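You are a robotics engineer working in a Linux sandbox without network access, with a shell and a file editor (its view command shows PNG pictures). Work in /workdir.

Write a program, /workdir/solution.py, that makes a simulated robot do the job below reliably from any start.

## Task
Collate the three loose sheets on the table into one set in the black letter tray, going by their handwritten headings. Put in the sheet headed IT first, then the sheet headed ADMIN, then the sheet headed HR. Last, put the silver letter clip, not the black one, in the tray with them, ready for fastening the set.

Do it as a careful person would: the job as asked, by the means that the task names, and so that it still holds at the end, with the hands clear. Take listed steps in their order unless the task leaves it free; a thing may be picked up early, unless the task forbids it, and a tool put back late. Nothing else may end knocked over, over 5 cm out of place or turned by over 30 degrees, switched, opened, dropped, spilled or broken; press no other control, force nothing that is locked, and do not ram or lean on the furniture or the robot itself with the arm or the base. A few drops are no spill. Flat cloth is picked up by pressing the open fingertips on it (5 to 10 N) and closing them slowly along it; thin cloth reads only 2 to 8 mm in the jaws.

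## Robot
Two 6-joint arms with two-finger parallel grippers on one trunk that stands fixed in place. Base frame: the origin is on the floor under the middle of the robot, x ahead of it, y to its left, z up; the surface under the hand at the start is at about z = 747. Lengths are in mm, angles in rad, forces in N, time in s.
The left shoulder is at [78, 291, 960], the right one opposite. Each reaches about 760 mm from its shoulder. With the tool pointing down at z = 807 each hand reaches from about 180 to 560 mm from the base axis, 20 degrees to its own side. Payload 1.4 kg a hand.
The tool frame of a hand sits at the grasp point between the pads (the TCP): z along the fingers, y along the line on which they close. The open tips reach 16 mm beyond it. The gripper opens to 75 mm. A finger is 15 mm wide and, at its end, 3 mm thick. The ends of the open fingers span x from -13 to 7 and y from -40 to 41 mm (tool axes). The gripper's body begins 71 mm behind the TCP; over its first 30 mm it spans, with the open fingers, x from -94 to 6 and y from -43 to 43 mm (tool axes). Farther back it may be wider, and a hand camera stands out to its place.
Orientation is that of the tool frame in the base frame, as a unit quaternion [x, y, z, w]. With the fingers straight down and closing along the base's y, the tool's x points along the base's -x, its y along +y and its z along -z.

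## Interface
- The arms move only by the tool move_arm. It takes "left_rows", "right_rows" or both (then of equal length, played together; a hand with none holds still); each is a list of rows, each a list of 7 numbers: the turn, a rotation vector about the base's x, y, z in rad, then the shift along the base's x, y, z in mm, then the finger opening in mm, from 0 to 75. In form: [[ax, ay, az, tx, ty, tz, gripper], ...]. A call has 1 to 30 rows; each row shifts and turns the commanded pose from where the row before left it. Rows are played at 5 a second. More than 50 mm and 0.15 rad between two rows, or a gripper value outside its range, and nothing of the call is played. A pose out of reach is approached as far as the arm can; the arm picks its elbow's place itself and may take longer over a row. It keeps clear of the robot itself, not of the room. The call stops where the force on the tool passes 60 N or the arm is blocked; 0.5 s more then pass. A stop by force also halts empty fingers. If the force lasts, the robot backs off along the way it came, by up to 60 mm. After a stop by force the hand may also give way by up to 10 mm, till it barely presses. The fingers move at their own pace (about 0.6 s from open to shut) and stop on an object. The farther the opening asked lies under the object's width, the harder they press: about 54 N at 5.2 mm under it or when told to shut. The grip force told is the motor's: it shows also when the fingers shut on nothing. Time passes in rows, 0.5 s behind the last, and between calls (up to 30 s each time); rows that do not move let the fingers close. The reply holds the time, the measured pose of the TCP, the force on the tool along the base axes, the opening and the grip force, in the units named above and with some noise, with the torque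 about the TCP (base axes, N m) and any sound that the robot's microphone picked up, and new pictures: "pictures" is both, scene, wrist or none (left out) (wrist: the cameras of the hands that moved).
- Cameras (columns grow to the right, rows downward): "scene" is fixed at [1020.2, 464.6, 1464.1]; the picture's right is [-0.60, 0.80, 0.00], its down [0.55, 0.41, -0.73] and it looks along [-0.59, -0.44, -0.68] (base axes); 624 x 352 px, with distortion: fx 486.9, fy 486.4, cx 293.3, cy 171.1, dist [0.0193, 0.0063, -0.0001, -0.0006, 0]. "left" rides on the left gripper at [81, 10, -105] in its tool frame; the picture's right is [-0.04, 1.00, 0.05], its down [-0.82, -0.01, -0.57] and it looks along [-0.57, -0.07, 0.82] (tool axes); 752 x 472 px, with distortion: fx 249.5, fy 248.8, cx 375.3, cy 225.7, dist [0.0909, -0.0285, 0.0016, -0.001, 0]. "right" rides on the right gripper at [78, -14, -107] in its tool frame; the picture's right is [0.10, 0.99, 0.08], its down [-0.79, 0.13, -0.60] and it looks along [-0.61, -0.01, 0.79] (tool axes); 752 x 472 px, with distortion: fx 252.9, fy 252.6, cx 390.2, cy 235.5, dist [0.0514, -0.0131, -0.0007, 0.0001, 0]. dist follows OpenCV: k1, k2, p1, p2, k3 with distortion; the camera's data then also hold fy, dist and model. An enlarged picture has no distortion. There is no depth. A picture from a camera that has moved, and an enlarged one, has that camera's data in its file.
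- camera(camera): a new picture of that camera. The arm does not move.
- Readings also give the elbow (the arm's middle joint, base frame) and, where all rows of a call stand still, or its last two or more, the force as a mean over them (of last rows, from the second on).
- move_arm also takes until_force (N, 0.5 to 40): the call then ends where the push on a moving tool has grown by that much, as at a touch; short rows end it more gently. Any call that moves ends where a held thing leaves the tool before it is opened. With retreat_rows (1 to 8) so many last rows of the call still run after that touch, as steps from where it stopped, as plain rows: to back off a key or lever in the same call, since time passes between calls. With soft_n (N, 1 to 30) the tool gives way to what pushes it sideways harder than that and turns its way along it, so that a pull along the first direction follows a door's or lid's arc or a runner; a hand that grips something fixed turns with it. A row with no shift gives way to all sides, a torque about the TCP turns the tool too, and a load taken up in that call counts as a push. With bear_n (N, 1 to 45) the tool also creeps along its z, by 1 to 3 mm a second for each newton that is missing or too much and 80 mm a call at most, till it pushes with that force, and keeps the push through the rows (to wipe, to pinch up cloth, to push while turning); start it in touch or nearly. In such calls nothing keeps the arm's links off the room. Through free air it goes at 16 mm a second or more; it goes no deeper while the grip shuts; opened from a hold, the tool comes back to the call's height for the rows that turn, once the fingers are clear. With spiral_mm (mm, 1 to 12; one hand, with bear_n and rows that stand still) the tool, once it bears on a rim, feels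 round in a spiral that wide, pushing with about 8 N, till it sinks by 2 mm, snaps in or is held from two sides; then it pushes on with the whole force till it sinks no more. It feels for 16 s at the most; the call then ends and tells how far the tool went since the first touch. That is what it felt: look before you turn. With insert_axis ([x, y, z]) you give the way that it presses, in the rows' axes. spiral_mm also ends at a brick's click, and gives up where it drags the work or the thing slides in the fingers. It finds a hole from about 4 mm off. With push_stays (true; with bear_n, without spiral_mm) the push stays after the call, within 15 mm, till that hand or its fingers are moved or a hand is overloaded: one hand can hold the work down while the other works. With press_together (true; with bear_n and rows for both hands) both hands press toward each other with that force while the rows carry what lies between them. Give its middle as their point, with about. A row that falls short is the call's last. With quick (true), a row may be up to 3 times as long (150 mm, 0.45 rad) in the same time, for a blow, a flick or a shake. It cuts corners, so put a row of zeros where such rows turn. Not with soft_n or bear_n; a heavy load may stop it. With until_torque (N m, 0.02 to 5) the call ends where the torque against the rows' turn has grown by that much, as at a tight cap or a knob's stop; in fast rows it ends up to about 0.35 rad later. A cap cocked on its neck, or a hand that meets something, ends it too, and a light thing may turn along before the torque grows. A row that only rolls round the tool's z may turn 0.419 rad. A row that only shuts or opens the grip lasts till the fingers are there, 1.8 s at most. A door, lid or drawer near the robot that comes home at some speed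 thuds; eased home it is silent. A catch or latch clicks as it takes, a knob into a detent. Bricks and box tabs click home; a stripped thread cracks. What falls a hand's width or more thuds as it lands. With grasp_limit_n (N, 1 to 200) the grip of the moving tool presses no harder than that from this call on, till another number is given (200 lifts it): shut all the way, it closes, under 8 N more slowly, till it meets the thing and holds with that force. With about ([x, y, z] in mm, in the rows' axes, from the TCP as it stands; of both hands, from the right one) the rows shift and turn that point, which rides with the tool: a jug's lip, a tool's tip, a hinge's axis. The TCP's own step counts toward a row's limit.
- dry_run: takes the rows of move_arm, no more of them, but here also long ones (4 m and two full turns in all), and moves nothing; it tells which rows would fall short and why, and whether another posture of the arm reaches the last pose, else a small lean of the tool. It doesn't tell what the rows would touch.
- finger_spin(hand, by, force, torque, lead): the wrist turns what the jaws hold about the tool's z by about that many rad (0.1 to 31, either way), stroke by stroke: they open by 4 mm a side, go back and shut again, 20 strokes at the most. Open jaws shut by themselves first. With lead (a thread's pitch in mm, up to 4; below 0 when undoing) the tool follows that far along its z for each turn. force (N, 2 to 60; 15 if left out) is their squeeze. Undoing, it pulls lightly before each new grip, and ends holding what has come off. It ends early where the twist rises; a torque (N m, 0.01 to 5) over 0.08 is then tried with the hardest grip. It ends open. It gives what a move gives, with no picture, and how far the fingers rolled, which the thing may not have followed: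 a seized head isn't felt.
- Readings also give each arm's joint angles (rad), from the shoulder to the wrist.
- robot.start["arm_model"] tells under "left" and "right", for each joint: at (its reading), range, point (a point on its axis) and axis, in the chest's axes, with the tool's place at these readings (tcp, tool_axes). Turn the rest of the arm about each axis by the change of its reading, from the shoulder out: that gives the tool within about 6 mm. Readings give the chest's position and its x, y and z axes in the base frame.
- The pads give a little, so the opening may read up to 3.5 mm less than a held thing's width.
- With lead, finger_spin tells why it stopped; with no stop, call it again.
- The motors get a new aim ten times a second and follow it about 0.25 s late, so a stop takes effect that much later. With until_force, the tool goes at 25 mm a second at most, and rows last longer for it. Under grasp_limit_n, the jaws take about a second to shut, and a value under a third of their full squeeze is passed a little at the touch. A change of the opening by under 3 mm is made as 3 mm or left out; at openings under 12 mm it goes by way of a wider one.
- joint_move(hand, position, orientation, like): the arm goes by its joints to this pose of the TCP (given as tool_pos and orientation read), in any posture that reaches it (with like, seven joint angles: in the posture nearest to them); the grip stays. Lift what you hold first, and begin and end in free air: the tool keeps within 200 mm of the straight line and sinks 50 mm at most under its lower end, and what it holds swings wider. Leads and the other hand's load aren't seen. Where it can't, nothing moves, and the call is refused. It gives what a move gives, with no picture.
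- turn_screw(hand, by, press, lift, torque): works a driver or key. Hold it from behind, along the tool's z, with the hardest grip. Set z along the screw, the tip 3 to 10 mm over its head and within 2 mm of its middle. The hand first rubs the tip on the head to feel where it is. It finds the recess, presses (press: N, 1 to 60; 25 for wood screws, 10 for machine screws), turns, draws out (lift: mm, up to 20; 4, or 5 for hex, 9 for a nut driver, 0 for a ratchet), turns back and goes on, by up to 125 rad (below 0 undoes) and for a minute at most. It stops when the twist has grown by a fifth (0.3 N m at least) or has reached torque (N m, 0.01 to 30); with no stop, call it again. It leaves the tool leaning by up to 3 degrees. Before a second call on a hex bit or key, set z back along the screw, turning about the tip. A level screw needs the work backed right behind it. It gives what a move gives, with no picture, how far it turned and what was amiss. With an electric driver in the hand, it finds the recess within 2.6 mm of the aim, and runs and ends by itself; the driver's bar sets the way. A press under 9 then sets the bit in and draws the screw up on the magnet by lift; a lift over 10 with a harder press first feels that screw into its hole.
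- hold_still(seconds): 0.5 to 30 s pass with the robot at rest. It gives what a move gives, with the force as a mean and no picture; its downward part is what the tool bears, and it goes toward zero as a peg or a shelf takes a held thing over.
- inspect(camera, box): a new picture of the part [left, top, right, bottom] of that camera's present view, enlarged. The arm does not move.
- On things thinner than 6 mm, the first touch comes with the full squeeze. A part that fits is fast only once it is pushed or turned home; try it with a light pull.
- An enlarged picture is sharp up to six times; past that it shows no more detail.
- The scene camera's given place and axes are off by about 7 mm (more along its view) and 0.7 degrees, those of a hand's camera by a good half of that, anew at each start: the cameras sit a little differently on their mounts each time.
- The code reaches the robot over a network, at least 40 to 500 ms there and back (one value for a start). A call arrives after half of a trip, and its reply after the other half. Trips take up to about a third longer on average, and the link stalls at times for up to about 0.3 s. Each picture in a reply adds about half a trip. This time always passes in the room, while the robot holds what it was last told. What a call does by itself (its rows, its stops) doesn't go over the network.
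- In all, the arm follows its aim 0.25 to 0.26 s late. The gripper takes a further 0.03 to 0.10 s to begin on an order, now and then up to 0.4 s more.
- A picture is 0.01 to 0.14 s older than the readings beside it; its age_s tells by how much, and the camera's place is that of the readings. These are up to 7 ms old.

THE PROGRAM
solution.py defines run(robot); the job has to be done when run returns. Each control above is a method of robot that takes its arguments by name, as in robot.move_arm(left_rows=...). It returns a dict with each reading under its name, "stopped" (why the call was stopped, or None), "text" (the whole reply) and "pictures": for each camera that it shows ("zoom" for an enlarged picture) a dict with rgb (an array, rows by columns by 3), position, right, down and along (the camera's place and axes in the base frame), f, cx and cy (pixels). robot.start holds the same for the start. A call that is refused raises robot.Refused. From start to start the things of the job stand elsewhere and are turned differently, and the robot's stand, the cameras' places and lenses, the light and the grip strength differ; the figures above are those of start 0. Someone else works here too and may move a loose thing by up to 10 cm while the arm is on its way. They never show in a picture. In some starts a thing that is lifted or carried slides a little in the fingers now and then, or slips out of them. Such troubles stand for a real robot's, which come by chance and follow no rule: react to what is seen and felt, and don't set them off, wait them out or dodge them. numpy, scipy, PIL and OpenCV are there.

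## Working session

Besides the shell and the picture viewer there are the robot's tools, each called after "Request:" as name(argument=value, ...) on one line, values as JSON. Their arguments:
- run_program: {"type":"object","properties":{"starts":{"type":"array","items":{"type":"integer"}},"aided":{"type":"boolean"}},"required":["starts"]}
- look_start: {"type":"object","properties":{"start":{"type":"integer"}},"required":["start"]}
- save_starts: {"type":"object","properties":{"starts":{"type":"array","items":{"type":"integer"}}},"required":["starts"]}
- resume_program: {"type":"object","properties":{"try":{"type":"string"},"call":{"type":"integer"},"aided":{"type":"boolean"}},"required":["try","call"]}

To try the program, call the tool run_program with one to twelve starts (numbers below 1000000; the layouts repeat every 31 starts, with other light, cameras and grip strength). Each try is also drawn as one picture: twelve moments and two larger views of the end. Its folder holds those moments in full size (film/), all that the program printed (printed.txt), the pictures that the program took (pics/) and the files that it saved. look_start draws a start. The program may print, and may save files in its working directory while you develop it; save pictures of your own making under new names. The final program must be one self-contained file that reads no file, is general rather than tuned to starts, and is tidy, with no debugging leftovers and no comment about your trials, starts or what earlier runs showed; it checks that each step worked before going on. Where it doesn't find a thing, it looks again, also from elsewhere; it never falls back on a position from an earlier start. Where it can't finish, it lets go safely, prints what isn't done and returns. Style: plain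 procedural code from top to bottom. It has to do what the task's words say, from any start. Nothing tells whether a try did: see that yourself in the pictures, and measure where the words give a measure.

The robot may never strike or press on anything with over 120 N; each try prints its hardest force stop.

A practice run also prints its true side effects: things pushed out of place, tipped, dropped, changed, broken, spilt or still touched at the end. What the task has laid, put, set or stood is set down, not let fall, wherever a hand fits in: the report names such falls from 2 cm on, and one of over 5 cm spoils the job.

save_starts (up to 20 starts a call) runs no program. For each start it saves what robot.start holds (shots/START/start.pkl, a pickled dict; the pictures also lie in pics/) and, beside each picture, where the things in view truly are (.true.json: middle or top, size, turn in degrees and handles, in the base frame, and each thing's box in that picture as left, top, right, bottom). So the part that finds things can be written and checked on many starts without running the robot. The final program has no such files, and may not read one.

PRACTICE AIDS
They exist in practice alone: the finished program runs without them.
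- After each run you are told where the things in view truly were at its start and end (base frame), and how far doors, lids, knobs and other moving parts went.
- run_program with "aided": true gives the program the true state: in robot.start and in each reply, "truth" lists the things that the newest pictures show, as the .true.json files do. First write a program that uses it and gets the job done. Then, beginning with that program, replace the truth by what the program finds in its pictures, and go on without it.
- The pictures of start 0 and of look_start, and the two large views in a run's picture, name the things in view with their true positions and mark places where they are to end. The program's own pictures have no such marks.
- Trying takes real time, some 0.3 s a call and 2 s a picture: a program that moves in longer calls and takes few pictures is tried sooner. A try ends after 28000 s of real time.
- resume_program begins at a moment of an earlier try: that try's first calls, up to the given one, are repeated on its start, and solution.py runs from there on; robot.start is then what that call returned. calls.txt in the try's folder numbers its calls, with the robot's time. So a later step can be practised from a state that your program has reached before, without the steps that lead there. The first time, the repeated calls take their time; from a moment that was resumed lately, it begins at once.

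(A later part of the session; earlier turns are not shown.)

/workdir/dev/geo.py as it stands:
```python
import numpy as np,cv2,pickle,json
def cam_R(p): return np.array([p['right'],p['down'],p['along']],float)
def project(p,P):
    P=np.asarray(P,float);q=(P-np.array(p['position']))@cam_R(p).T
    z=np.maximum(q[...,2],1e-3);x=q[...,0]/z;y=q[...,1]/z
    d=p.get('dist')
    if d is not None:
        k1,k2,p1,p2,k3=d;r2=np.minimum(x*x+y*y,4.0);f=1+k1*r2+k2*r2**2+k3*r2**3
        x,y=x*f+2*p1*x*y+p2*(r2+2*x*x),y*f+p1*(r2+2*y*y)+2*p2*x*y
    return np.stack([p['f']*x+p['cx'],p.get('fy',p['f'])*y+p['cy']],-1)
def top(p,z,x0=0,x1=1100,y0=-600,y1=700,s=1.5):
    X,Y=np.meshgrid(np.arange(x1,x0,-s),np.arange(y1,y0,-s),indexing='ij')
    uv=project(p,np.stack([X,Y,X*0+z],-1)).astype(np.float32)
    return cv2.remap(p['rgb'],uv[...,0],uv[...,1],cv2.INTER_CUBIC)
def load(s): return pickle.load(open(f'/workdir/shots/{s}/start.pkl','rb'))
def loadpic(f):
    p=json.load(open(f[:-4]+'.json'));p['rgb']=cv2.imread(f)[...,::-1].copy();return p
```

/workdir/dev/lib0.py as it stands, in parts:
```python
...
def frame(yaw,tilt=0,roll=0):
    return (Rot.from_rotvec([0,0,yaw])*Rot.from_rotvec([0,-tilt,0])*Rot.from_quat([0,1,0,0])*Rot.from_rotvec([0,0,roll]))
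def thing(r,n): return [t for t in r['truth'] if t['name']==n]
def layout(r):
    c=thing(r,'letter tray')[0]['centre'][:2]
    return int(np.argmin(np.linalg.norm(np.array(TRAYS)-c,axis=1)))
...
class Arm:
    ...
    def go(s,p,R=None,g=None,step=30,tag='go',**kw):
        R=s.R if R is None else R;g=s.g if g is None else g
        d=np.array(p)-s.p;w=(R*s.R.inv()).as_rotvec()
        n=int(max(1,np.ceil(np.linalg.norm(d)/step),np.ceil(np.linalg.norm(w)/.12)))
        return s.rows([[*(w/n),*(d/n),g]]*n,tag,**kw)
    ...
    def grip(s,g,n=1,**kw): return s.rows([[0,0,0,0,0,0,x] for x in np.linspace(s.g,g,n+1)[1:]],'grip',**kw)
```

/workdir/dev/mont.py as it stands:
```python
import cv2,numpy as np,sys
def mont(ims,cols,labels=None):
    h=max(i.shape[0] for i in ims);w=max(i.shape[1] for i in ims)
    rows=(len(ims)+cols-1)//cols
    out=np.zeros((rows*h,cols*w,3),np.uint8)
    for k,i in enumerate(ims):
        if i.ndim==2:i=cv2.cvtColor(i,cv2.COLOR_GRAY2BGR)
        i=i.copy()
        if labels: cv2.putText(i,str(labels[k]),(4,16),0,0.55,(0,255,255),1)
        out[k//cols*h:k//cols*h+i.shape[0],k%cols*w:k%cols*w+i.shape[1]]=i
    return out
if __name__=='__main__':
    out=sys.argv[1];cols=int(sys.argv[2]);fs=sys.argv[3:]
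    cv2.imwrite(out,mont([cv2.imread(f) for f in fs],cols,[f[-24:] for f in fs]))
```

Request:
run_program(starts=[1,2,3,4,5,6], aided=true)

```text
start 1: the program ran to its end; ended at 28 s after 14 calls; force stops 0; side effects: none; picture: runs/004_start1/film.png
truly, at the start (base frame, mm): document middle [289.0, 252.0, 749.0], its own corners [[111.0, 290.0, 750.0], [193.0, 97.0, 751.0], [467.0, 214.0, 749.0], [384.0, 406.0, 755.0]], 100% lying open; tray top [482.0, 61.0, 752.0], turned -51.0 degrees; document middle [667.0, -137.0, 749.0], its own corners [[504.0, -216.0, 750.0], [688.0, -317.0, 749.0], [831.0, -57.0, 749.0], [647.0, 44.0, 753.0]], 100% lying open; document middle [728.0, -100.0, 749.0], its own corners [[555.0, -155.0, 749.0], [723.0, -282.0, 750.0], [901.0, -44.0, 752.0], [734.0, 82.0, 752.0]], 100% lying open; letter clip middle [460.0, 391.0, 756.0], turned -91.0 degrees; letter tray middle [482.0, 61.0, 780.0], turned -51.0 degrees; silver clip jaw middle [453.0, 391.0, 761.0], turned to -0.0 degrees (shut 0.0, open 30.0)
truly, at the end (base frame, mm): document middle [299.0, 234.0, 749.0], its own corners [[118.0, 254.0, 750.0], [219.0, 71.0, 751.0], [480.0, 214.0, 749.0], [378.0, 397.0, 755.0]], 100% lying open; tray top [482.0, 61.0, 752.0], turned -51.0 degrees; document middle [667.0, -137.0, 749.0], its own corners [[504.0, -216.0, 750.0], [688.0, -317.0, 749.0], [831.0, -57.0, 749.0], [647.0, 44.0, 753.0]], 100% lying open; document middle [728.0, -100.0, 749.0], its own corners [[555.0, -155.0, 749.0], [723.0, -282.0, 750.0], [901.0, -44.0, 752.0], [734.0, 82.0, 752.0]], 100% lying open; letter clip middle [460.0, 391.0, 756.0], turned -91.0 degrees; silver clip jaw middle [453.0, 391.0, 761.0], turned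 to -0.0 degrees (shut 0.0, open 30.0); letter tray middle [482.0, 61.0, 780.0], turned -51.0 degrees
truly, parts that move: silver clip jaw turns from 0 (shut) to 30 (open) degrees: -0 at the start, -0 to -0 on the way, -0 at the end
 0.2] F [-2.1, -0.1, -2.2] T [0.01, -0.08, 0.05] w 0.0 38.8 
lifted c [299.0, 234.0, 749.0] top 755.0 open 1.0 [[118, 254, 750], [219, 71, 751], [480, 214, 749], [378, 397, 755]]
l go t 15.7 cmd [325.6 267.4 775.6] p [327.1, 266.4, 770.4] dr [ 0.1 -0.4  0. ] F [-1.3, 0.8, 1.9] T [0.03, 0.07, 0.02] w 0.0 38.8 
l grip t 18.0 cmd [325.6 267.4 775.6] p [326.9, 266.6, 769.2] dr [ 0.1 -0.4  0. ] F [-0.3, 0.5, 1.2] T [0.03, 0.02, 0.01] w 40.2 0.1 
l go t 20.1 cmd [353.2 279.1 975.6] p [351.9, 279.4, 963.1] dr [0.2 0.9 0.3] F [-2.3, -0.7, -3.0] T [0.01, -0.11, 0.06] w 40.2 0.1 
after c [299.0, 234.0, 749.0] top 755.0 open 1.0 [[118, 254, 750], [219, 71, 751], [480, 214, 749], [378, 397, 755]]
later c [299.0, 234.0, 749.0] top 755.0 open 1.0 [[118, 254, 750], [219, 71, 751], [480, 214, 749], [378, 397, 755]]
every row is in reach
left hand would fall short: row 1 (row 1: joint 4 at its end (1 is at the shoulder); short by 490.0 mm and 0.0 rad; no clear posture reaches the last pose from here)

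start 2: the program ran to its end; ended at 26 s after 12 calls; force stops 0; side effects: none; picture: runs/004_start2/film.png
truly, at the start (base frame, mm): document middle [303.0, 246.0, 756.0], its own corners [[125.0, 282.0, 757.0], [209.0, 90.0, 758.0], [481.0, 209.0, 761.0], [396.0, 401.0, 762.0]], 100% lying open; tray top [496.0, 59.0, 760.0], turned -50.0 degrees; document middle [688.0, -131.0, 757.0], its own corners [[527.0, -216.0, 757.0], [715.0, -311.0, 756.0], [849.0, -46.0, 756.0], [662.0, 49.0, 761.0]], 100% lying open; document middle [746.0, -97.0, 756.0], its own corners [[574.0, -156.0, 756.0], [744.0, -279.0, 757.0], [918.0, -38.0, 759.0], [748.0, 85.0, 759.0]], 100% lying open; letter clip middle [428.0, 446.0, 763.0], turned -2.0 degrees; silver clip jaw middle [428.0, 439.0, 768.0], turned to -0.0 degrees (shut 0.0, open 30.0); letter tray middle [496.0, 59.0, 791.0], turned -50.0 degrees
truly, at the end (base frame, mm): document middle [309.0, 237.0, 756.0], its own corners [[128.0, 253.0, 757.0], [233.0, 71.0, 758.0], [490.0, 220.0, 761.0], [385.0, 401.0, 762.0]], 100% lying open; tray top [496.0, 59.0, 760.0], turned -50.0 degrees; document middle [688.0, -131.0, 757.0], its own corners [[527.0, -216.0, 757.0], [715.0, -311.0, 756.0], [849.0, -46.0, 756.0], [662.0, 49.0, 761.0]], 100% lying open; document middle [746.0, -97.0, 756.0], its own corners [[574.0, -156.0, 756.0], [744.0, -279.0, 757.0], [918.0, -38.0, 759.0], [748.0, 85.0, 759.0]], 100% lying open; letter clip middle [428.0, 446.0, 763.0], turned -2.0 degrees; silver clip jaw middle [428.0, 439.0, 768.0], turned to -0.0 degrees (shut 0.0, open 30.0); letter tray middle [496.0, 59.0, 791.0], turned -50.0 degrees
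truly, parts that move: silver clip jaw turns from 0 (shut) to 30 (open) degrees: -0 at the start, -0 to -0 on the way, -0 at the end
245.5 770.8] p [303.1, 244.1, 770.8] dr [-0.3  0.3 -0.2] F [-1.6, 0.0, 9.8] T [0.06, -0.05, 0.05] w 0.0 38.6 
l go t 12.6 cmd [339.4 261.6 870.8] p [336.2, 259.3, 854.5] dr [-0.3  0.8 -0.1] F [2.5, -1.9, -1.0] T [-0.01, -0.05, 0.08] w 0.0 38.4 
lifted c [309.0, 237.0, 756.0] top 762.0 open 1.0 [[128, 253, 757], [233, 71, 758], [490, 220, 761], [385, 401, 762]]
l go t 14.7 cmd [339.4 261.6 782.8] p [341.2, 260.5, 775.7] dr [-0.4 -0.5 -0.1] F [-1.8, -0.9, 2.6] T [-0.01, 0.09, 0.06] w 0.0 38.9 
l grip t 16.6 cmd [339.4 261.6 782.8] p [340.7, 261.0, 774.9] dr [ 0.  -0.7 -0.2] F [0.4, -0.7, 0.8] T [-0.01, 0.02, 0.03] w 23.9 0.1 
l go t 18.6 cmd [366.8 273.6 982.8] p [366.3, 272.2, 969.0] dr [ 0.1  0.1 -0.2] F [-3.9, 0.5, -3.3] T [0.0, -0.06, 0.04] w 23.9 0.0 
after c [309.0, 237.0, 756.0] top 762.0 open 1.0 [[128, 253, 757], [233, 71, 758], [490, 220, 761], [385, 401, 762]]
later c [309.0, 237.0, 756.0] top 762.0 open 1.0 [[128, 253, 757], [233, 71, 758], [490, 220, 761], [385, 401, 762]]

start 3: the program ran to its end; ended at 30 s after 12 calls; force stops 0; side effects: none; picture: runs/004_start3/film.png
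truly, at the start (base frame, mm): document middle [303.0, 236.0, 758.0], its own corners [[123.0, 261.0, 759.0], [219.0, 74.0, 759.0], [483.0, 210.0, 757.0], [386.0, 397.0, 763.0]], 100% lying open; tray top [509.0, 59.0, 761.0], turned -47.0 degrees; document middle [707.0, -120.0, 758.0], its own corners [[549.0, -210.0, 759.0], [739.0, -299.0, 757.0], [865.0, -31.0, 758.0], [676.0, 59.0, 761.0]], 100% lying open; document middle [766.0, -83.0, 757.0], its own corners [[598.0, -151.0, 757.0], [774.0, -265.0, 759.0], [935.0, -16.0, 760.0], [759.0, 98.0, 761.0]], 100% lying open; letter clip middle [514.0, 383.0, 765.0], turned 63.0 degrees; silver clip jaw middle [520.0, 379.0, 770.0], turned to -0.0 degrees (shut 0.0, open 30.0); letter tray middle [509.0, 59.0, 788.0], turned -47.0 degrees
truly, at the end (base frame, mm): document middle [359.0, 280.0, 770.0], its own corners [[186.0, 251.0, 759.0], [336.0, 104.0, 757.0], [534.0, 322.0, 777.0], [366.0, 436.0, 821.0]], 97% lying open; tray top [509.0, 59.0, 761.0], turned -47.0 degrees; document middle [707.0, -120.0, 758.0], its own corners [[549.0, -210.0, 759.0], [739.0, -299.0, 757.0], [865.0, -31.0, 758.0], [676.0, 59.0, 761.0]], 100% lying open; document middle [766.0, -83.0, 757.0], its own corners [[598.0, -151.0, 757.0], [774.0, -265.0, 759.0], [935.0, -16.0, 760.0], [759.0, 98.0, 761.0]], 100% lying open; letter clip middle [514.0, 383.0, 765.0], turned 63.0 degrees; silver clip jaw middle [520.0, 379.0, 770.0], turned to -0.0 degrees (shut 0.0, open 30.0); letter tray middle [509.0, 59.0, 788.0], turned -47.0 degrees
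truly, parts that move: silver clip jaw turns from 0 (shut) to 30 (open) degrees: -0 at the start, -0 to -0 on the way, -0 at the end
.7] p [261.3, 319.1, 772.7] dr [-1.8 -0.8  0.1] F [2.7, 1.2, 7.7] T [-0.07, -0.05, 0.02] w 1.6 57.1 
l go t 15.2 cmd [292.3 342.7 872.7] p [289.3, 339.8, 862.1] dr [-0.6  0.7  0.3] F [-0.4, -0.2, -3.0] T [-0.07, -0.07, 0.06] w 1.6 57.0 
lifted c [344.0, 286.0, 825.0] top 926.0 open 0.75 [[172, 260, 836], [315, 128, 757], [504, 281, 860], [357, 414, 926]]
l go t 17.6 cmd [292.3 342.7 784.7] p [294.6, 341.7, 780.7] dr [-0.4 -0.7  0.3] F [-0.5, 0.6, 1.7] T [-0.05, 0.01, 0.07] w 1.6 57.2 
l grip t 19.6 cmd [292.3 342.7 784.7] p [294.2, 343.4, 779.0] dr [ 0.  -0.6  0.2] F [-0.2, -1.2, 0.8] T [-0.04, 0.02, 0.02] w 50.3 0.2 
l go t 21.9 cmd [319.  356.5 984.7] p [316.7, 356.1, 974.3] dr [-0.1  0.4  0.3] F [-1.7, -1.2, -2.9] T [0.03, -0.02, 0.02] w 50.3 0.1 
after c [359.0, 280.0, 770.0] top 821.0 open 0.97 [[186, 251, 759], [336, 104, 757], [534, 322, 777], [366, 436, 821]]
later c [359.0, 280.0, 770.0] top 821.0 open 0.97 [[186, 251, 759], [336, 104, 757], [534, 322, 777], [366, 436, 821]]

start 4: the program ran to its end; ended at 25 s after 12 calls; force stops 0; side effects: none; picture: runs/004_start4/film.png
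truly, at the start (base frame, mm): document middle [268.0, 273.0, 761.0], its own corners [[87.0, 287.0, 762.0], [194.0, 107.0, 762.0], [450.0, 259.0, 760.0], [342.0, 439.0, 766.0]], 100% lying open; tray top [485.0, 109.0, 764.0], turned -43.0 degrees; document middle [694.0, -61.0, 761.0], its own corners [[543.0, -163.0, 762.0], [739.0, -238.0, 760.0], [845.0, 40.0, 761.0], [649.0, 115.0, 764.0]], 100% lying open; document middle [751.0, -17.0, 760.0], its own corners [[586.0, -95.0, 760.0], [769.0, -198.0, 762.0], [915.0, 61.0, 763.0], [732.0, 164.0, 764.0]], 100% lying open; letter clip middle [571.0, 375.0, 768.0], turned -116.0 degrees; letter tray middle [485.0, 109.0, 791.0], turned -43.0 degrees; silver clip jaw middle [565.0, 378.0, 773.0], turned to -0.0 degrees (shut 0.0, open 30.0)
truly, at the end (base frame, mm): document middle [267.0, 275.0, 761.0], its own corners [[85.0, 284.0, 762.0], [198.0, 107.0, 762.0], [449.0, 267.0, 760.0], [336.0, 443.0, 766.0]], 100% lying open; tray top [485.0, 109.0, 764.0], turned -43.0 degrees; document middle [694.0, -61.0, 761.0], its own corners [[543.0, -163.0, 762.0], [739.0, -238.0, 760.0], [845.0, 40.0, 761.0], [649.0, 115.0, 764.0]], 100% lying open; document middle [751.0, -17.0, 760.0], its own corners [[586.0, -95.0, 760.0], [769.0, -198.0, 762.0], [915.0, 61.0, 763.0], [732.0, 164.0, 764.0]], 100% lying open; letter clip middle [571.0, 375.0, 768.0], turned -116.0 degrees; silver clip jaw middle [565.0, 378.0, 773.0], turned to -0.0 degrees (shut 0.0, open 30.0); letter tray middle [485.0, 109.0, 791.0], turned -43.0 degrees
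truly, parts that move: silver clip jaw turns from 0 (shut) to 30 (open) degrees: -0 at the start, -0 to -0 on the way, -0 at the end
, 0.8, 0.8] T [-0.02, 0.04, 0.0] w 4.1 0.1 stopped in row 8 (left hand): the held thing left the tool; the comman
l go t 12.2 cmd [414.3 360.  877.5] p [420.2, 356.6, 871.3] dr [-0.9 -1.  -0.3] F [0.0, -0.1, -1.2] T [0.0, -0.08, 0.07] w 0.0 39.8 
lifted c [267.0, 275.0, 761.0] top 766.0 open 1.0 [[85, 284, 762], [198, 107, 762], [449, 267, 760], [336, 443, 766]]
l go t 14.1 cmd [414.3 360.  789.5] p [424.2, 358.0, 793.1] dr [-0.7 -2.2 -0.3] F [1.0, -0.5, 0.6] T [0.02, 0.04, 0.0] w 0.0 40.4 
l grip t 15.7 cmd [414.3 360.  789.5] p [423.2, 357.2, 791.5] dr [-0.6 -2.  -0.4] F [0.8, 0.2, 0.8] T [0.01, 0.05, -0.01] w 35.9 0.1 
l go t 17.7 cmd [440.  375.4 989.5] p [452.6, 372.9, 983.2] dr [-0.4 -3.2 -0.2] F [-8.5, -2.4, -4.6] T [0.01, -0.18, 0.07] w 35.9 0.0 
after c [267.0, 275.0, 761.0] top 766.0 open 1.0 [[85, 284, 762], [198, 107, 762], [449, 267, 760], [336, 443, 766]]
later c [267.0, 275.0, 761.0] top 766.0 open 1.0 [[85, 284, 762], [198, 107, 762], [449, 267, 760], [336, 443, 766]]

start 5: the program ran to its end; ended at 34 s after 12 calls; force stops 0; side effects: none; picture: runs/004_start5/film.png
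truly, at the start (base frame, mm): document middle [269.0, 263.0, 754.0], its own corners [[88.0, 278.0, 755.0], [195.0, 97.0, 756.0], [451.0, 248.0, 754.0], [344.0, 429.0, 760.0]], 100% lying open; tray top [486.0, 99.0, 758.0], turned -44.0 degrees; document middle [695.0, -72.0, 754.0], its own corners [[542.0, -170.0, 755.0], [737.0, -249.0, 754.0], [848.0, 27.0, 754.0], [653.0, 105.0, 758.0]], 100% lying open; document middle [750.0, -29.0, 754.0], its own corners [[586.0, -106.0, 754.0], [768.0, -210.0, 755.0], [915.0, 48.0, 757.0], [732.0, 152.0, 757.0]], 100% lying open; letter clip middle [493.0, 405.0, 761.0], turned 136.0 degrees; letter tray middle [486.0, 99.0, 787.0], turned -44.0 degrees; silver clip jaw middle [498.0, 410.0, 766.0], turned to -0.0 degrees (shut 0.0, open 30.0)
truly, at the end (base frame, mm): document middle [278.0, 307.0, 759.0], its own corners [[111.0, 378.0, 761.0], [157.0, 174.0, 756.0], [442.0, 239.0, 782.0], [371.0, 407.0, 770.0]], 99% lying open; tray top [486.0, 99.0, 758.0], turned -44.0 degrees; document middle [695.0, -72.0, 754.0], its own corners [[542.0, -170.0, 755.0], [737.0, -249.0, 754.0], [848.0, 27.0, 754.0], [653.0, 105.0, 758.0]], 100% lying open; document middle [750.0, -29.0, 754.0], its own corners [[586.0, -106.0, 754.0], [768.0, -210.0, 755.0], [915.0, 48.0, 757.0], [732.0, 152.0, 757.0]], 100% lying open; letter clip middle [493.0, 405.0, 761.0], turned 136.0 degrees; silver clip jaw middle [498.0, 410.0, 766.0], turned to -0.0 degrees (shut 0.0, open 30.0); letter tray middle [486.0, 99.0, 787.0], turned -44.0 degrees
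truly, parts that move: silver clip jaw turns from 0 (shut) to 30 (open) degrees: -0 at the start, -0 to -0 on the way, -0 at the end
68.8] p [336.4, 396.0, 768.8] dr [-1.1  0.3  0.1] F [-2.6, -1.7, 8.6] T [-0.08, 0.02, 0.0] w 1.7 54.7 
l go t 15.1 cmd [371.  421.6 868.8] p [369.6, 417.0, 850.1] dr [-0.7  0.7  0.2] F [-0.6, -0.5, -2.7] T [-0.04, -0.1, 0.03] w 1.7 54.1 
lifted c [286.0, 339.0, 794.0] top 857.0 open 0.91 [[122, 413, 793], [168, 214, 754], [448, 265, 820], [367, 414, 844]]
l go t 17.1 cmd [371.  421.6 780.8] p [375.2, 420.5, 773.2] dr [-0.2 -0.7  0.2] F [0.2, -0.4, 2.2] T [-0.12, 0.04, 0.05] w 1.7 55.2 
l grip t 24.0 cmd [371.  421.6 780.8] p [375.0, 421.2, 773.3] dr [-0.2 -0.7 -0. ] F [-0.6, -0.4, 2.6] T [-0.06, 0.01, 0.02] w 69.7 0.0 
l go t 26.1 cmd [396.9 436.8 980.8] p [395.3, 432.9, 968.3] dr [-0.4 -0.2  0.1] F [-8.6, -4.1, -3.9] T [0.0, -0.09, 0.09] w 69.7 0.0 
after c [278.0, 307.0, 759.0] top 788.0 open 0.99 [[111, 378, 761], [157, 174, 756], [442, 239, 782], [371, 407, 770]]
later c [278.0, 307.0, 759.0] top 788.0 open 0.99 [[111, 378, 761], [157, 174, 756], [442, 239, 782], [371, 407, 770]]

start 6: the program ran to its end; ended at 30 s after 12 calls; force stops 0; side effects: none; picture: runs/004_start6/film.png
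truly, at the start (base frame, mm): document middle [279.0, 277.0, 756.0], its own corners [[97.0, 282.0, 757.0], [213.0, 107.0, 758.0], [461.0, 271.0, 756.0], [345.0, 446.0, 761.0]], 100% lying open; tray top [504.0, 124.0, 759.0], turned -41.0 degrees; document middle [722.0, -37.0, 756.0], its own corners [[575.0, -144.0, 757.0], [774.0, -211.0, 756.0], [868.0, 70.0, 756.0], [669.0, 137.0, 760.0]], 100% lying open; document middle [775.0, 10.0, 756.0], its own corners [[614.0, -76.0, 756.0], [802.0, -170.0, 757.0], [935.0, 96.0, 759.0], [747.0, 190.0, 759.0]], 100% lying open; letter clip middle [471.0, 417.0, 763.0], turned 67.0 degrees; silver clip jaw middle [477.0, 414.0, 768.0], turned to -0.0 degrees (shut 0.0, open 30.0); letter tray middle [504.0, 124.0, 787.0], turned -41.0 degrees
truly, at the end (base frame, mm): document middle [284.0, 282.0, 756.0], its own corners [[102.0, 288.0, 757.0], [218.0, 113.0, 758.0], [466.0, 276.0, 756.0], [350.0, 451.0, 761.0]], 100% lying open; tray top [504.0, 124.0, 759.0], turned -41.0 degrees; document middle [722.0, -37.0, 756.0], its own corners [[575.0, -144.0, 757.0], [774.0, -211.0, 756.0], [868.0, 70.0, 756.0], [669.0, 137.0, 760.0]], 100% lying open; document middle [775.0, 10.0, 756.0], its own corners [[614.0, -76.0, 756.0], [802.0, -170.0, 757.0], [935.0, 96.0, 759.0], [747.0, 190.0, 759.0]], 100% lying open; letter clip middle [471.0, 417.0, 763.0], turned 67.0 degrees; silver clip jaw middle [477.0, 414.0, 768.0], turned to -0.0 degrees (shut 0.0, open 30.0); letter tray middle [504.0, 124.0, 787.0], turned -41.0 degrees
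truly, parts that move: silver clip jaw turns from 0 (shut) to 30 (open) degrees: -0 at the start, -0 to -0 on the way, -0 at the end
276.5 770.6] p [280.0, 278.4, 770.6] dr [ 0.6 -0.1  0.1] F [-1.5, -0.9, 10.6] T [-0.06, -0.02, 0.01] w 0.0 46.2 
l go t 14.9 cmd [312.4 298.6 870.6] p [309.7, 300.8, 858.3] dr [0.6 0.7 0.1] F [-3.0, -0.6, -2.1] T [0.08, -0.07, 0.07] w 0.0 45.9 
lifted c [284.0, 282.0, 756.0] top 761.0 open 1.0 [[102, 288, 757], [218, 113, 758], [466, 276, 756], [350, 451, 761]]
l go t 17.3 cmd [312.4 298.6 782.6] p [315.5, 300.4, 776.4] dr [ 0.5 -0.5  0.1] F [-0.3, -0.9, 1.9] T [0.11, 0.04, 0.0] w 0.0 46.0 
l grip t 19.5 cmd [312.4 298.6 782.6] p [313.5, 299.8, 774.5] dr [ 0.1 -0.2  0.1] F [-0.3, 0.0, 0.2] T [-0.01, 0.02, 0.02] w 36.0 0.1 
l go t 21.8 cmd [337.4 315.1 982.6] p [337.3, 315.8, 969.2] dr [0.2 0.6 0.2] F [-0.6, -1.5, -1.5] T [0.05, -0.04, 0.04] w 36.0 0.1 
after c [284.0, 282.0, 756.0] top 761.0 open 1.0 [[102, 288, 757], [218, 113, 758], [466, 276, 756], [350, 451, 761]]
later c [284.0, 282.0, 756.0] top 761.0 open 1.0 [[102, 288, 757], [218, 113, 758], [466, 276, 756], [350, 451, 761]]
```

```bash
cd /workdir; ls runs; for d in $(ls -d runs/* | tail -6); do echo $d; grep -v '^$' $d/printed.txt | sed -n '4,5p;7p;11,30p'; done; ls $(ls -d runs/* | tail -1)/pics/*.png
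```

```text
003_start0
004_start1
004_start2
004_start3
004_start4
004_start5
004_start6
runs/004_start1
l grip t 7.4 cmd [288.7 251.7 765.7] p [289.2, 251.8, 765.7] dr [ 0.1 -0.1 -0.1] F [-2.4, -0.1, 9.4] T [0.09, 0.01, -0.02] w 40.2 0.0 
l grip t 11.2 cmd [288.7 251.7 763.6] p [290.0, 251.7, 763.6] dr [ 0.  -0.1 -0.1] F [-0.5, 2.3, 8.6] T [-0.05, -0.06, -0.01] w 0.0 38.8 
lifted c [299.0, 234.0, 749.0] top 755.0 open 1.0 [[118, 254, 750], [219, 71, 751], [480, 214, 749], [378, 397, 755]]
after c [299.0, 234.0, 749.0] top 755.0 open 1.0 [[118, 254, 750], [219, 71, 751], [480, 214, 749], [378, 397, 755]]
later c [299.0, 234.0, 749.0] top 755.0 open 1.0 [[118, 254, 750], [219, 71, 751], [480, 214, 749], [378, 397, 755]]
every row is in reach
left hand would fall short: row 1 (row 1: joint 4 at its end (1 is at the shoulder); short by 490.0 mm and 0.0 rad; no clear posture reaches the last pose from here)
runs/004_start2
l grip t 7.4 cmd [302.8 245.5 771.3] p [304.3, 243.1, 771.3] dr [-0.3 -0.3 -0.2] F [-1.1, 0.7, 7.8] T [0.13, -0.05, 0.02] w 23.6 0.1 
l grip t 10.2 cmd [302.8 245.5 770.8] p [303.1, 244.1, 770.8] dr [-0.3  0.3 -0.2] F [-1.6, 0.0, 9.8] T [0.06, -0.05, 0.05] w 0.0 38.6 
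lifted c [309.0, 237.0, 756.0] top 762.0 open 1.0 [[128, 253, 757], [233, 71, 758], [490, 220, 761], [385, 401, 762]]
after c [309.0, 237.0, 756.0] top 762.0 open 1.0 [[128, 253, 757], [233, 71, 758], [490, 220, 761], [385, 401, 762]]
later c [309.0, 237.0, 756.0] top 762.0 open 1.0 [[128, 253, 757], [233, 71, 758], [490, 220, 761], [385, 401, 762]]
runs/004_start3
l grip t 8.2 cmd [256.8 324.3 772.5] p [257.5, 324.4, 772.5] dr [ 0.1 -0.1 -0. ] F [-0.5, 0.0, 8.0] T [0.16, 0.05, -0.05] w 49.9 0.0 
l grip t 12.5 cmd [256.8 324.3 772.7] p [261.3, 319.1, 772.7] dr [-1.8 -0.8  0.1] F [2.7, 1.2, 7.7] T [-0.07, -0.05, 0.02] w 1.6 57.1 
lifted c [344.0, 286.0, 825.0] top 926.0 open 0.75 [[172, 260, 836], [315, 128, 757], [504, 281, 860], [357, 414, 926]]
after c [359.0, 280.0, 770.0] top 821.0 open 0.97 [[186, 251, 759], [336, 104, 757], [534, 322, 777], [366, 436, 821]]
later c [359.0, 280.0, 770.0] top 821.0 open 0.97 [[186, 251, 759], [336, 104, 757], [534, 322, 777], [366, 436, 821]]
runs/004_start4
l grip t 7.2 cmd [379.9 339.6 776.7] p [384.1, 340.6, 776.7] dr [ 0.4 -0.6 -0.3] F [-2.4, -1.0, 6.4] T [0.0, -0.03, -0.03] w 35.9 0.2 
l grip t 9.9 cmd [379.9 339.6 777.5] p [385.5, 336.4, 777.5] dr [-1.  -0.9 -0.4] F [0.6, 0.8, 0.8] T [-0.02, 0.04, 0.0] w 4.1 0.1 stopped in row 8 (left hand): the held thing left the tool; the comman
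lifted c [267.0, 275.0, 761.0] top 766.0 open 1.0 [[85, 284, 762], [198, 107, 762], [449, 267, 760], [336, 443, 766]]
after c [267.0, 275.0, 761.0] top 766.0 open 1.0 [[85, 284, 762], [198, 107, 762], [449, 267, 760], [336, 443, 766]]
later c [267.0, 275.0, 761.0] top 766.0 open 1.0 [[85, 284, 762], [198, 107, 762], [449, 267, 760], [336, 443, 766]]
runs/004_start5
l grip t 8.1 cmd [336.6 401.2 768.8] p [339.4, 400.9, 768.8] dr [ 0.3 -0.6  0.1] F [-2.0, -1.9, 5.7] T [0.13, -0.16, -0.06] w 69.9 0.0 
l grip t 12.7 cmd [336.6 401.2 768.8] p [336.4, 396.0, 768.8] dr [-1.1  0.3  0.1] F [-2.6, -1.7, 8.6] T [-0.08, 0.02, 0.0] w 1.7 54.7 
lifted c [286.0, 339.0, 794.0] top 857.0 open 0.91 [[122, 413, 793], [168, 214, 754], [448, 265, 820], [367, 414, 844]]
after c [278.0, 307.0, 759.0] top 788.0 open 0.99 [[111, 378, 761], [157, 174, 756], [442, 239, 782], [371, 407, 770]]
later c [278.0, 307.0, 759.0] top 788.0 open 0.99 [[111, 378, 761], [157, 174, 756], [442, 239, 782], [371, 407, 770]]
runs/004_start6
l grip t 8.6 cmd [279.  276.5 770.7] p [280.3, 277.7, 770.7] dr [ 0.1 -0.2  0.3] F [-3.0, 1.2, 8.2] T [-0.19, 0.07, 0.0] w 36.0 0.1 
l grip t 12.3 cmd [279.  276.5 770.6] p [280.0, 278.4, 770.6] dr [ 0.6 -0.1  0.1] F [-1.5, -0.9, 10.6] T [-0.06, -0.02, 0.01] w 0.0 46.2 
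lifted c [284.0, 282.0, 756.0] top 761.0 open 1.0 [[102, 288, 757], [218, 113, 758], [466, 276, 756], [350, 451, 761]]
after c [284.0, 282.0, 756.0] top 761.0 open 1.0 [[102, 288, 757], [218, 113, 758], [466, 276, 756], [350, 451, 761]]
later c [284.0, 282.0, 756.0] top 761.0 open 1.0 [[102, 288, 757], [218, 113, 758], [466, 276, 756], [350, 451, 761]]
runs/004_start6/pics/000_left.png
runs/004_start6/pics/000_right.png
runs/004_start6/pics/000_scene.png
runs/004_start6/pics/005_left.png
runs/004_start6/pics/006_left.png
runs/004_start6/pics/008_left.png
runs/004_start6/pics/008_scene.png
runs/004_start6/pics/013_scene.png
runs/004_start6/pics/016_left.png
```

```bash
cd /workdir; cat > dev/m2.py <<'E'
import sys,cv2,numpy as np
sys.path.insert(0,'/workdir/dev')
from mont import mont
out=sys.argv[1];cols=int(sys.argv[2]);W=int(sys.argv[3]);fs=sys.argv[4:]
ims=[]
for f in fs:
    i=cv2.imread(f);s=W/i.shape[1];i=cv2.resize(i,None,fx=s,fy=s,interpolation=cv2.INTER_AREA if s<1 else cv2.INTER_CUBIC)
    ims.append((255*(np.clip(i/max(np.percentile(i,99.5),1),0,1))**.7).astype(np.uint8))
cv2.imwrite(out,mont(ims,cols,[f.replace('runs/','').replace('pics/','').replace('.png','') for f in fs]))
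E
python3 dev/m2.py v/a.png 4 480 runs/004_start{3,5,4,1}/pics/{005,006,008,016}_left.png
```

```text
[ WARN:0@0.167] global loadsave.cpp:275 findDecoder imread_('runs/004_start4/pics/008_left.png'): can't open/read file: check file path/integrity
Traceback (most recent call last):
  File "/workdir/dev/m2.py", line 7, in <module>
    i=cv2.imread(f);s=W/i.shape[1];i=cv2.resize(i,None,fx=s,fy=s,interpolation=cv2.INTER_AREA if s<1 else cv2.INTER_CUBIC)
                        ^^^^^^^
AttributeError: 'NoneType' object has no attribute 'shape'
```

View /workdir/v/a.png

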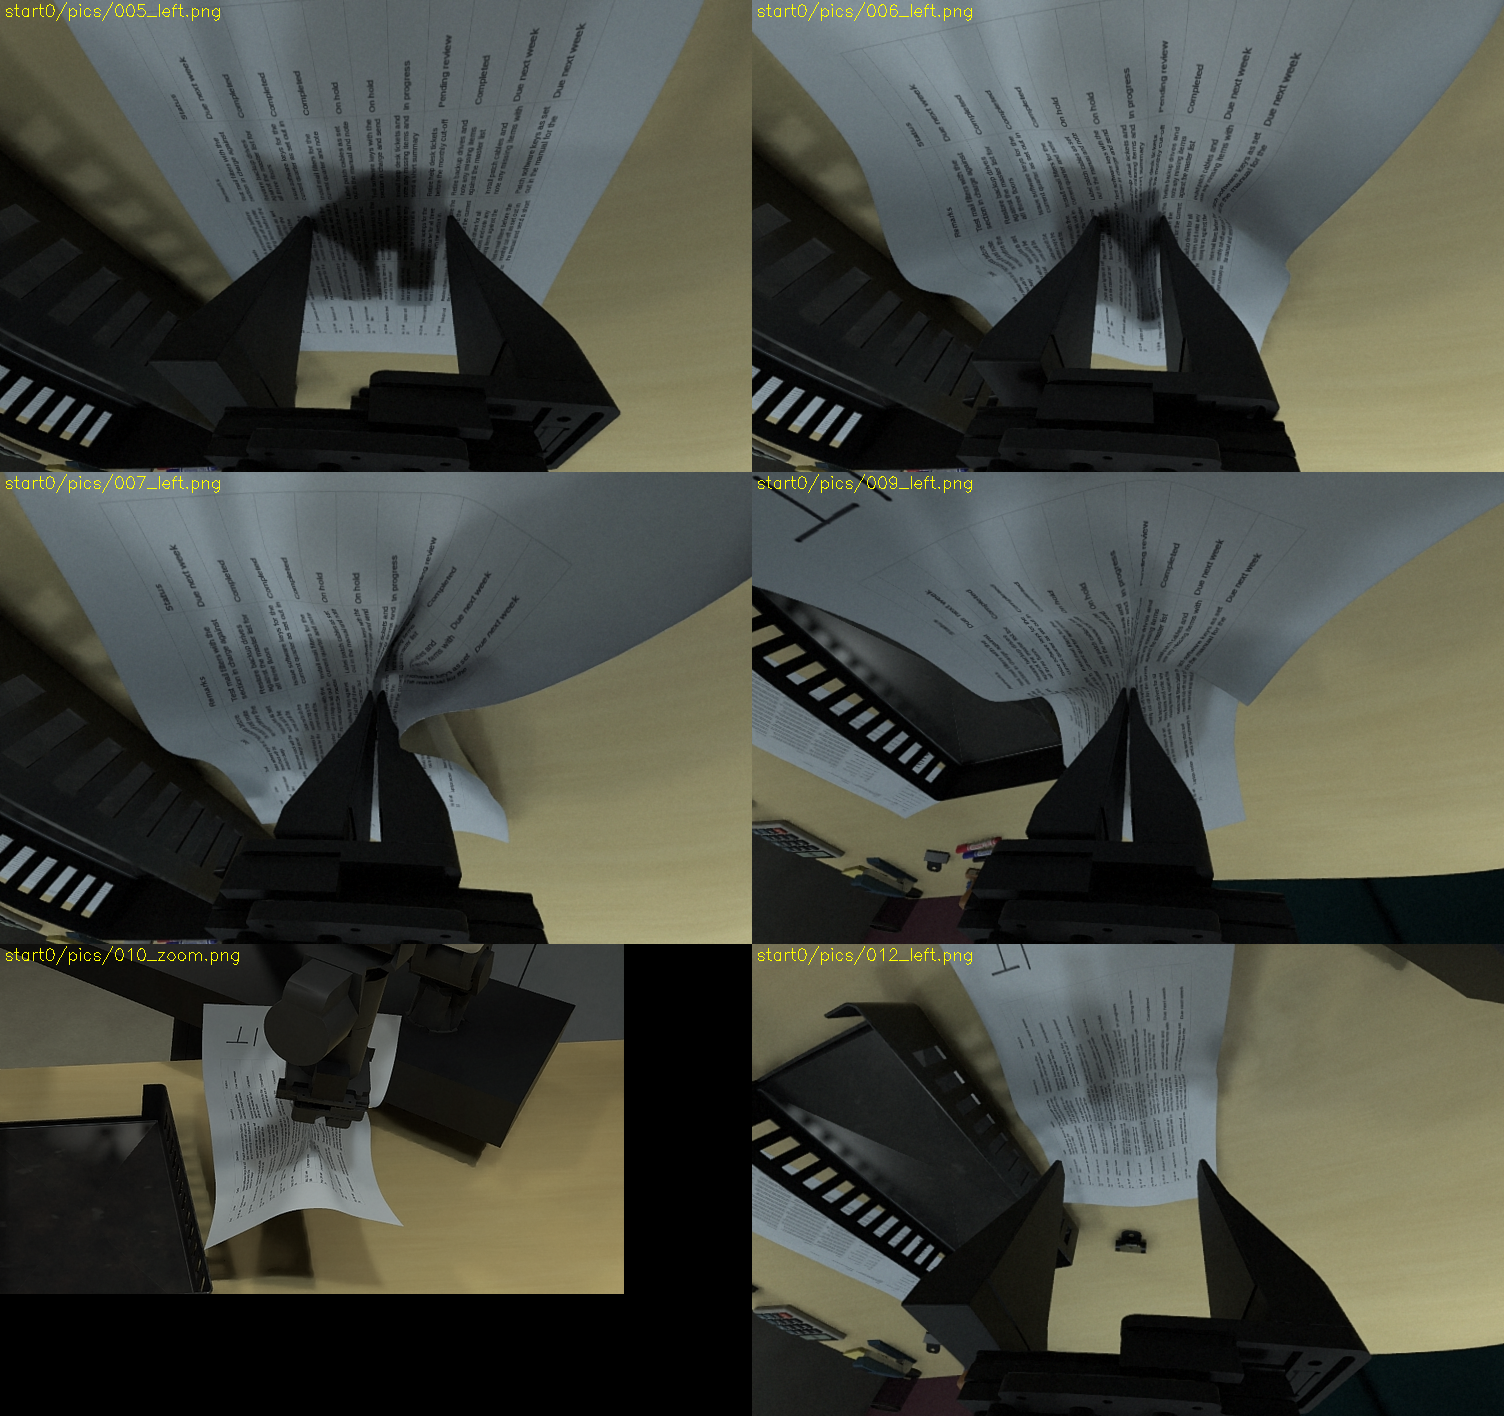

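```bash
cd /workdir; rm v/a.png; python3 dev/m2.py v/a.png 4 440 $(for s in 3 5 4; do ls runs/004_start$s/pics/*_left.png | tail -4; done)
```

```text
(no output)
```

View /workdir/v/a.png

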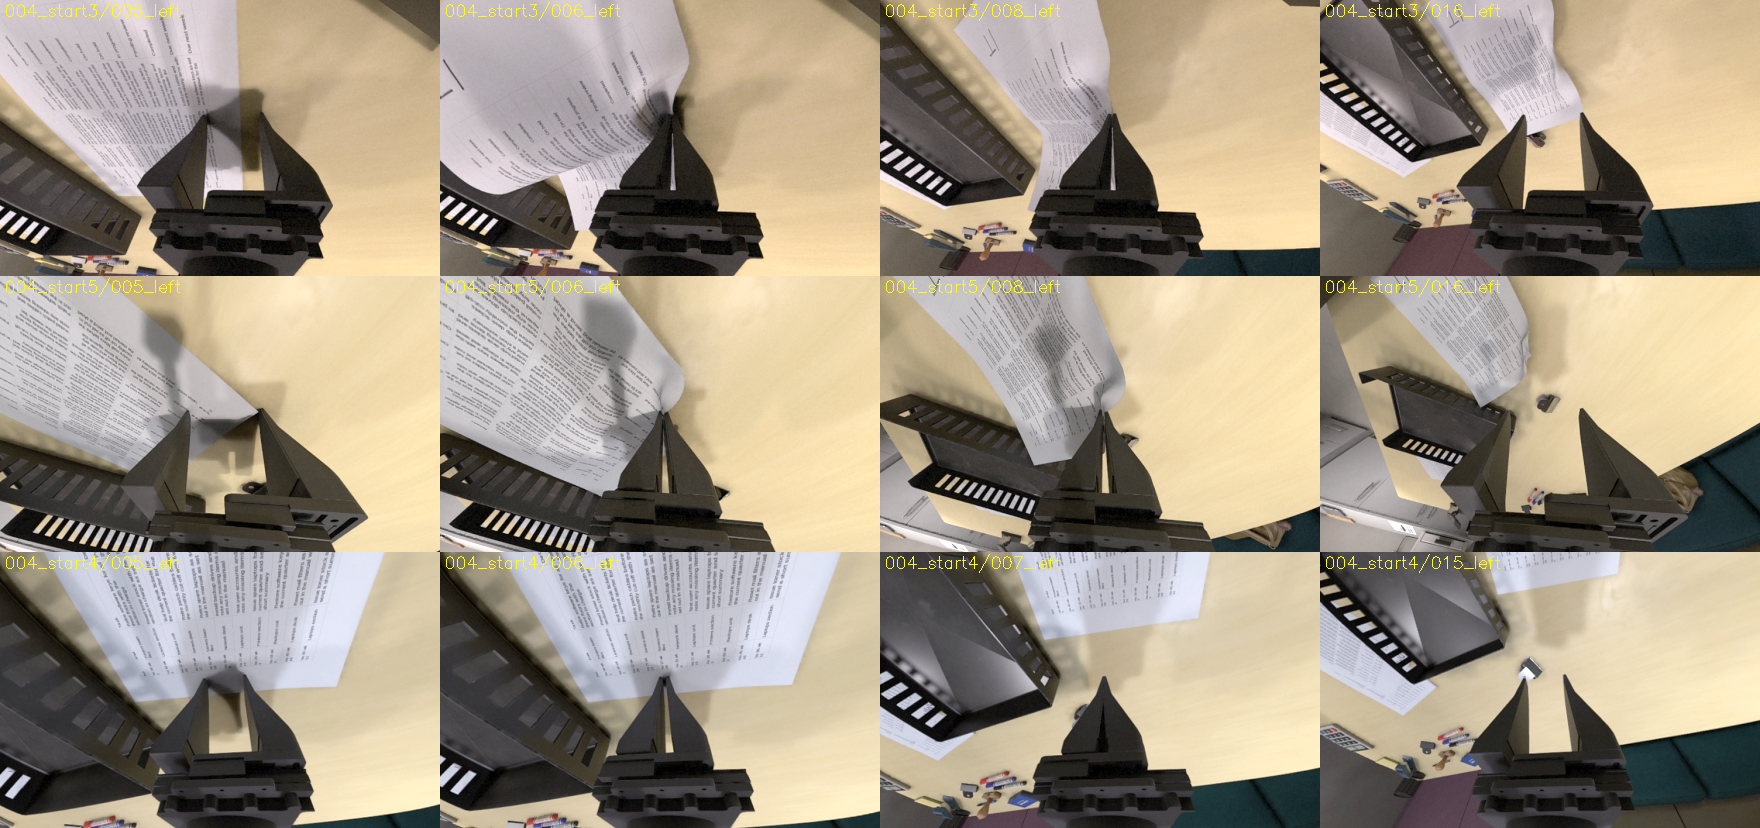

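```bash
cd /workdir; cat > /tmp/a.py <<'E'
import sys;sys.path.insert(0,'dev')
from geo import *
np.set_printoptions(precision=0,suppress=True)
def ray(p,uv):
    K=np.array([[p['f'],0,p['cx']],[0,p.get('fy',p['f']),p['cy']],[0,0,1]])
    x=cv2.undistortPoints(np.array([[uv]],float),K,np.array(p.get('dist',np.zeros(5))))[0,0]
    d=np.array([*x,1])@cam_R(p);return d/np.linalg.norm(d)
def tri(obs):
    A=np.zeros((3,3));b=np.zeros(3)
    for s,uv in obs:
        p=load(s)['pictures']['scene'];k=s%12;uv=(uv[0]-624*(k%3),uv[1]-352*(k//3));d=ray(p,uv);M=np.eye(3)-np.outer(d,d);A+=M;b+=M@p['position']
    return np.linalg.solve(A,b)
print('front left top',tri([(0,(554,143)),(1,(1097,115)),(3,(562,556)),(6,(555,886)),(11,(1693,1280)),(22,(1126,1282)),(16,(829,432)),(14,(1574,67)),(24,(512,155))]))
print('front left bot',tri([(0,(538,176)),(1,(1090,143)),(3,(547,587)),(6,(541,917)),(11,(1690,1306)),(22,(1123,1308)),(14,(1573,88)),(24,(503,184))]))
print('front right top',tri([(0,(219,28)),(1,(776,74)),(3,(282,436)),(6,(291,744)),(24,(194,94)),(17,(1344,456)),(20,(1307,822))]))
print('back left top',tri([(0,(581,94)),(3,(608,517)),(6,(620,845)),(11,(1818,1273)),(22,(1234,1251)),(16,(735,446))]))
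E
python3 /tmp/a.py
cat dev/lib0.py - > solution.py <<'E'
def run(robot):
    import sys;sys.stdout=open('log.txt','w',buffering=1)
    r=robot.start;k=layout(r);T=thing(r,'letter tray')[0];z=T['foot_top_z'][0]
    yaw=np.radians(T['yaw']+90);n=np.array([np.cos(yaw),np.sin(yaw),0]);m=np.array([-n[1],n[0],0]);Z=np.array([0,0,1.]);C=np.array([*T['centre'][:2],z])
    a=Arm(robot,'right');l=Arm(robot,'left')
    l.go([300,330,1000],frame(.3))
    a.go([300,-120,930],frame(1.2),pictures='both')
    a.go([300,-100,830],frame(1.57),pictures='both')
    a.go(C-n*230+Z*50,frame(yaw),pictures='both')
    a.go(C-n*170+Z*150,frame(yaw,0,0),30)
    a.go(C-n*130+Z*150,frame(yaw,.6,1.57))
    a.go(C-n*130+Z*70,frame(yaw,1.0,1.57),pictures='both')
    robot.inspect(camera='scene',box=[200,40,420,200])
    l.go([330,130,930],frame(-1.0),pictures='both')
    a.grip(0,3)
    robot.camera(camera='left')
    robot.inspect(camera='scene',box=[360,265,464,325])
    robot.inspect(camera='scene',box=[230,130,360,200])
E
```

```text
front left top [175. 424. 879.]
front left bot [168. 429. 796.]
front right top [ 145. -443.  849.]
back left top [-68. 437. 865.]
```

Request:
run_program(starts=[0], aided=true)

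```text
start 0: the program ran to its end; ended at 20 s after 13 calls; force stops 0; side effects: none; picture: runs/005_start0/film.png
truly, at the start (base frame, mm): document middle [304.0, 268.0, 748.0], its own corners [[125.0, 301.0, 749.0], [213.0, 110.0, 750.0], [483.0, 235.0, 747.0], [394.0, 425.0, 753.0]], 100% lying open; tray top [503.0, 83.0, 751.0], turned -49.0 degrees; document middle [695.0, -108.0, 748.0], its own corners [[533.0, -191.0, 749.0], [718.0, -288.0, 747.0], [857.0, -26.0, 748.0], [671.0, 72.0, 747.0]], 100% lying open; document middle [754.0, -70.0, 748.0], its own corners [[582.0, -131.0, 747.0], [754.0, -252.0, 749.0], [925.0, -9.0, 750.0], [754.0, 112.0, 751.0]], 100% lying open; letter clip middle [537.0, 353.0, 755.0], turned 109.0 degrees; letter tray middle [503.0, 83.0, 777.0], turned -49.0 degrees; silver clip jaw middle [544.0, 355.0, 760.0], turned to -0.0 degrees (shut 0.0, open 30.0)
truly, at the end (base frame, mm): document middle [304.0, 268.0, 748.0], its own corners [[125.0, 301.0, 749.0], [213.0, 110.0, 750.0], [483.0, 235.0, 747.0], [394.0, 425.0, 753.0]], 100% lying open; tray top [503.0, 83.0, 751.0], turned -49.0 degrees; document middle [695.0, -108.0, 748.0], its own corners [[533.0, -191.0, 749.0], [718.0, -288.0, 747.0], [857.0, -26.0, 748.0], [671.0, 72.0, 747.0]], 100% lying open; document middle [754.0, -70.0, 748.0], its own corners [[582.0, -131.0, 747.0], [754.0, -252.0, 749.0], [925.0, -9.0, 750.0], [754.0, 112.0, 751.0]], 100% lying open; letter clip middle [537.0, 353.0, 755.0], turned 109.0 degrees; letter tray middle [503.0, 83.0, 777.0], turned -49.0 degrees; silver clip jaw middle [544.0, 355.0, 760.0], turned to -0.0 degrees (shut 0.0, open 30.0)
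truly, parts that move: silver clip jaw turns from 0 (shut) to 30 (open) degrees: -0 at the start, -0 to -0 on the way, -0 at the end
```

```bash
cd /workdir; d=$(ls -d runs/* | tail -1); ls $d; cat $d/log.txt $d/printed.txt; rm v/a.png; python3 dev/m2.py v/a.png 3 624 $(ls $d/pics/*.png | grep -v 000_ | grep -v scene)
```

```text
calls.txt
film
film.png
log.txt
pics
printed.txt
solution.py
l go t 1.8 cmd [ 300.  330. 1000.] p [296.7, 330.3, 998.8] dr [0.1 0.2 0.2] F [-5.3, -2.3, -3.5] T [0.09, -0.04, 0.08] w 75.0 0.0 
r go t 4.4 cmd [ 300. -120.  930.] p [298.6, -119.2, 928.1] dr [-0.3  0.9 -0.4] F [2.7, 3.9, 0.5] T [-0.01, 0.07, -0.08] w 75.0 0.0 
r go t 5.9 cmd [ 300. -100.  830.] p [302.1, -99.7, 833.9] dr [ 0.4 -0.2 -0.6] F [1.4, -0.5, 1.6] T [0.03, 0.05, -0.06] w 75.0 0.0 
r go t 8.2 cmd [329.4 -67.9 797. ] p [327.8, -68.3, 799.2] dr [0.2 0.1 0.7] F [-5.5, -4.1, 0.5] T [0.05, -0.04, 0.05] w 75.0 0.0 
r go t 9.8 cmd [374.7 -28.5 897. ] p [373.7, -29.0, 900.2] dr [ 0.4 -0.1  0.2] F [-8.4, -7.2, -1.5] T [0.03, -0.05, -0.01] w 30.5 0.0 
r go t 13.2 cmd [404.9  -2.3 897. ] p [404.9, -3.8, 893.7] dr [-0.6  0.8  0.2] F [4.8, 3.5, -0.5] T [-0.08, 0.14, 0.02] w 30.5 0.0 
r go t 14.7 cmd [404.9  -2.3 817. ] p [407.2, -0.9, 821.2] dr [-0.1 -0.6 -0.1] F [-1.9, 0.0, 3.5] T [-0.11, 0.08, 0.04] w 30.5 0.0 
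l go t 17.8 cmd [330. 130. 930.] p [326.2, 132.6, 929.5] dr [0.1 0.5 0.7] F [-4.3, 3.3, -1.5] T [-0.01, 0.0, 0.04] w 75.0 0.1 
r grip t 19.3 cmd [404.9  -2.3 817. ] p [407.2, -1.0, 821.2] dr [-0.1 -0.6 -0.1] F [-0.4, 0.8, 1.1] T [-0.02, -0.02, 0.0] w 0.0 36.9 
```

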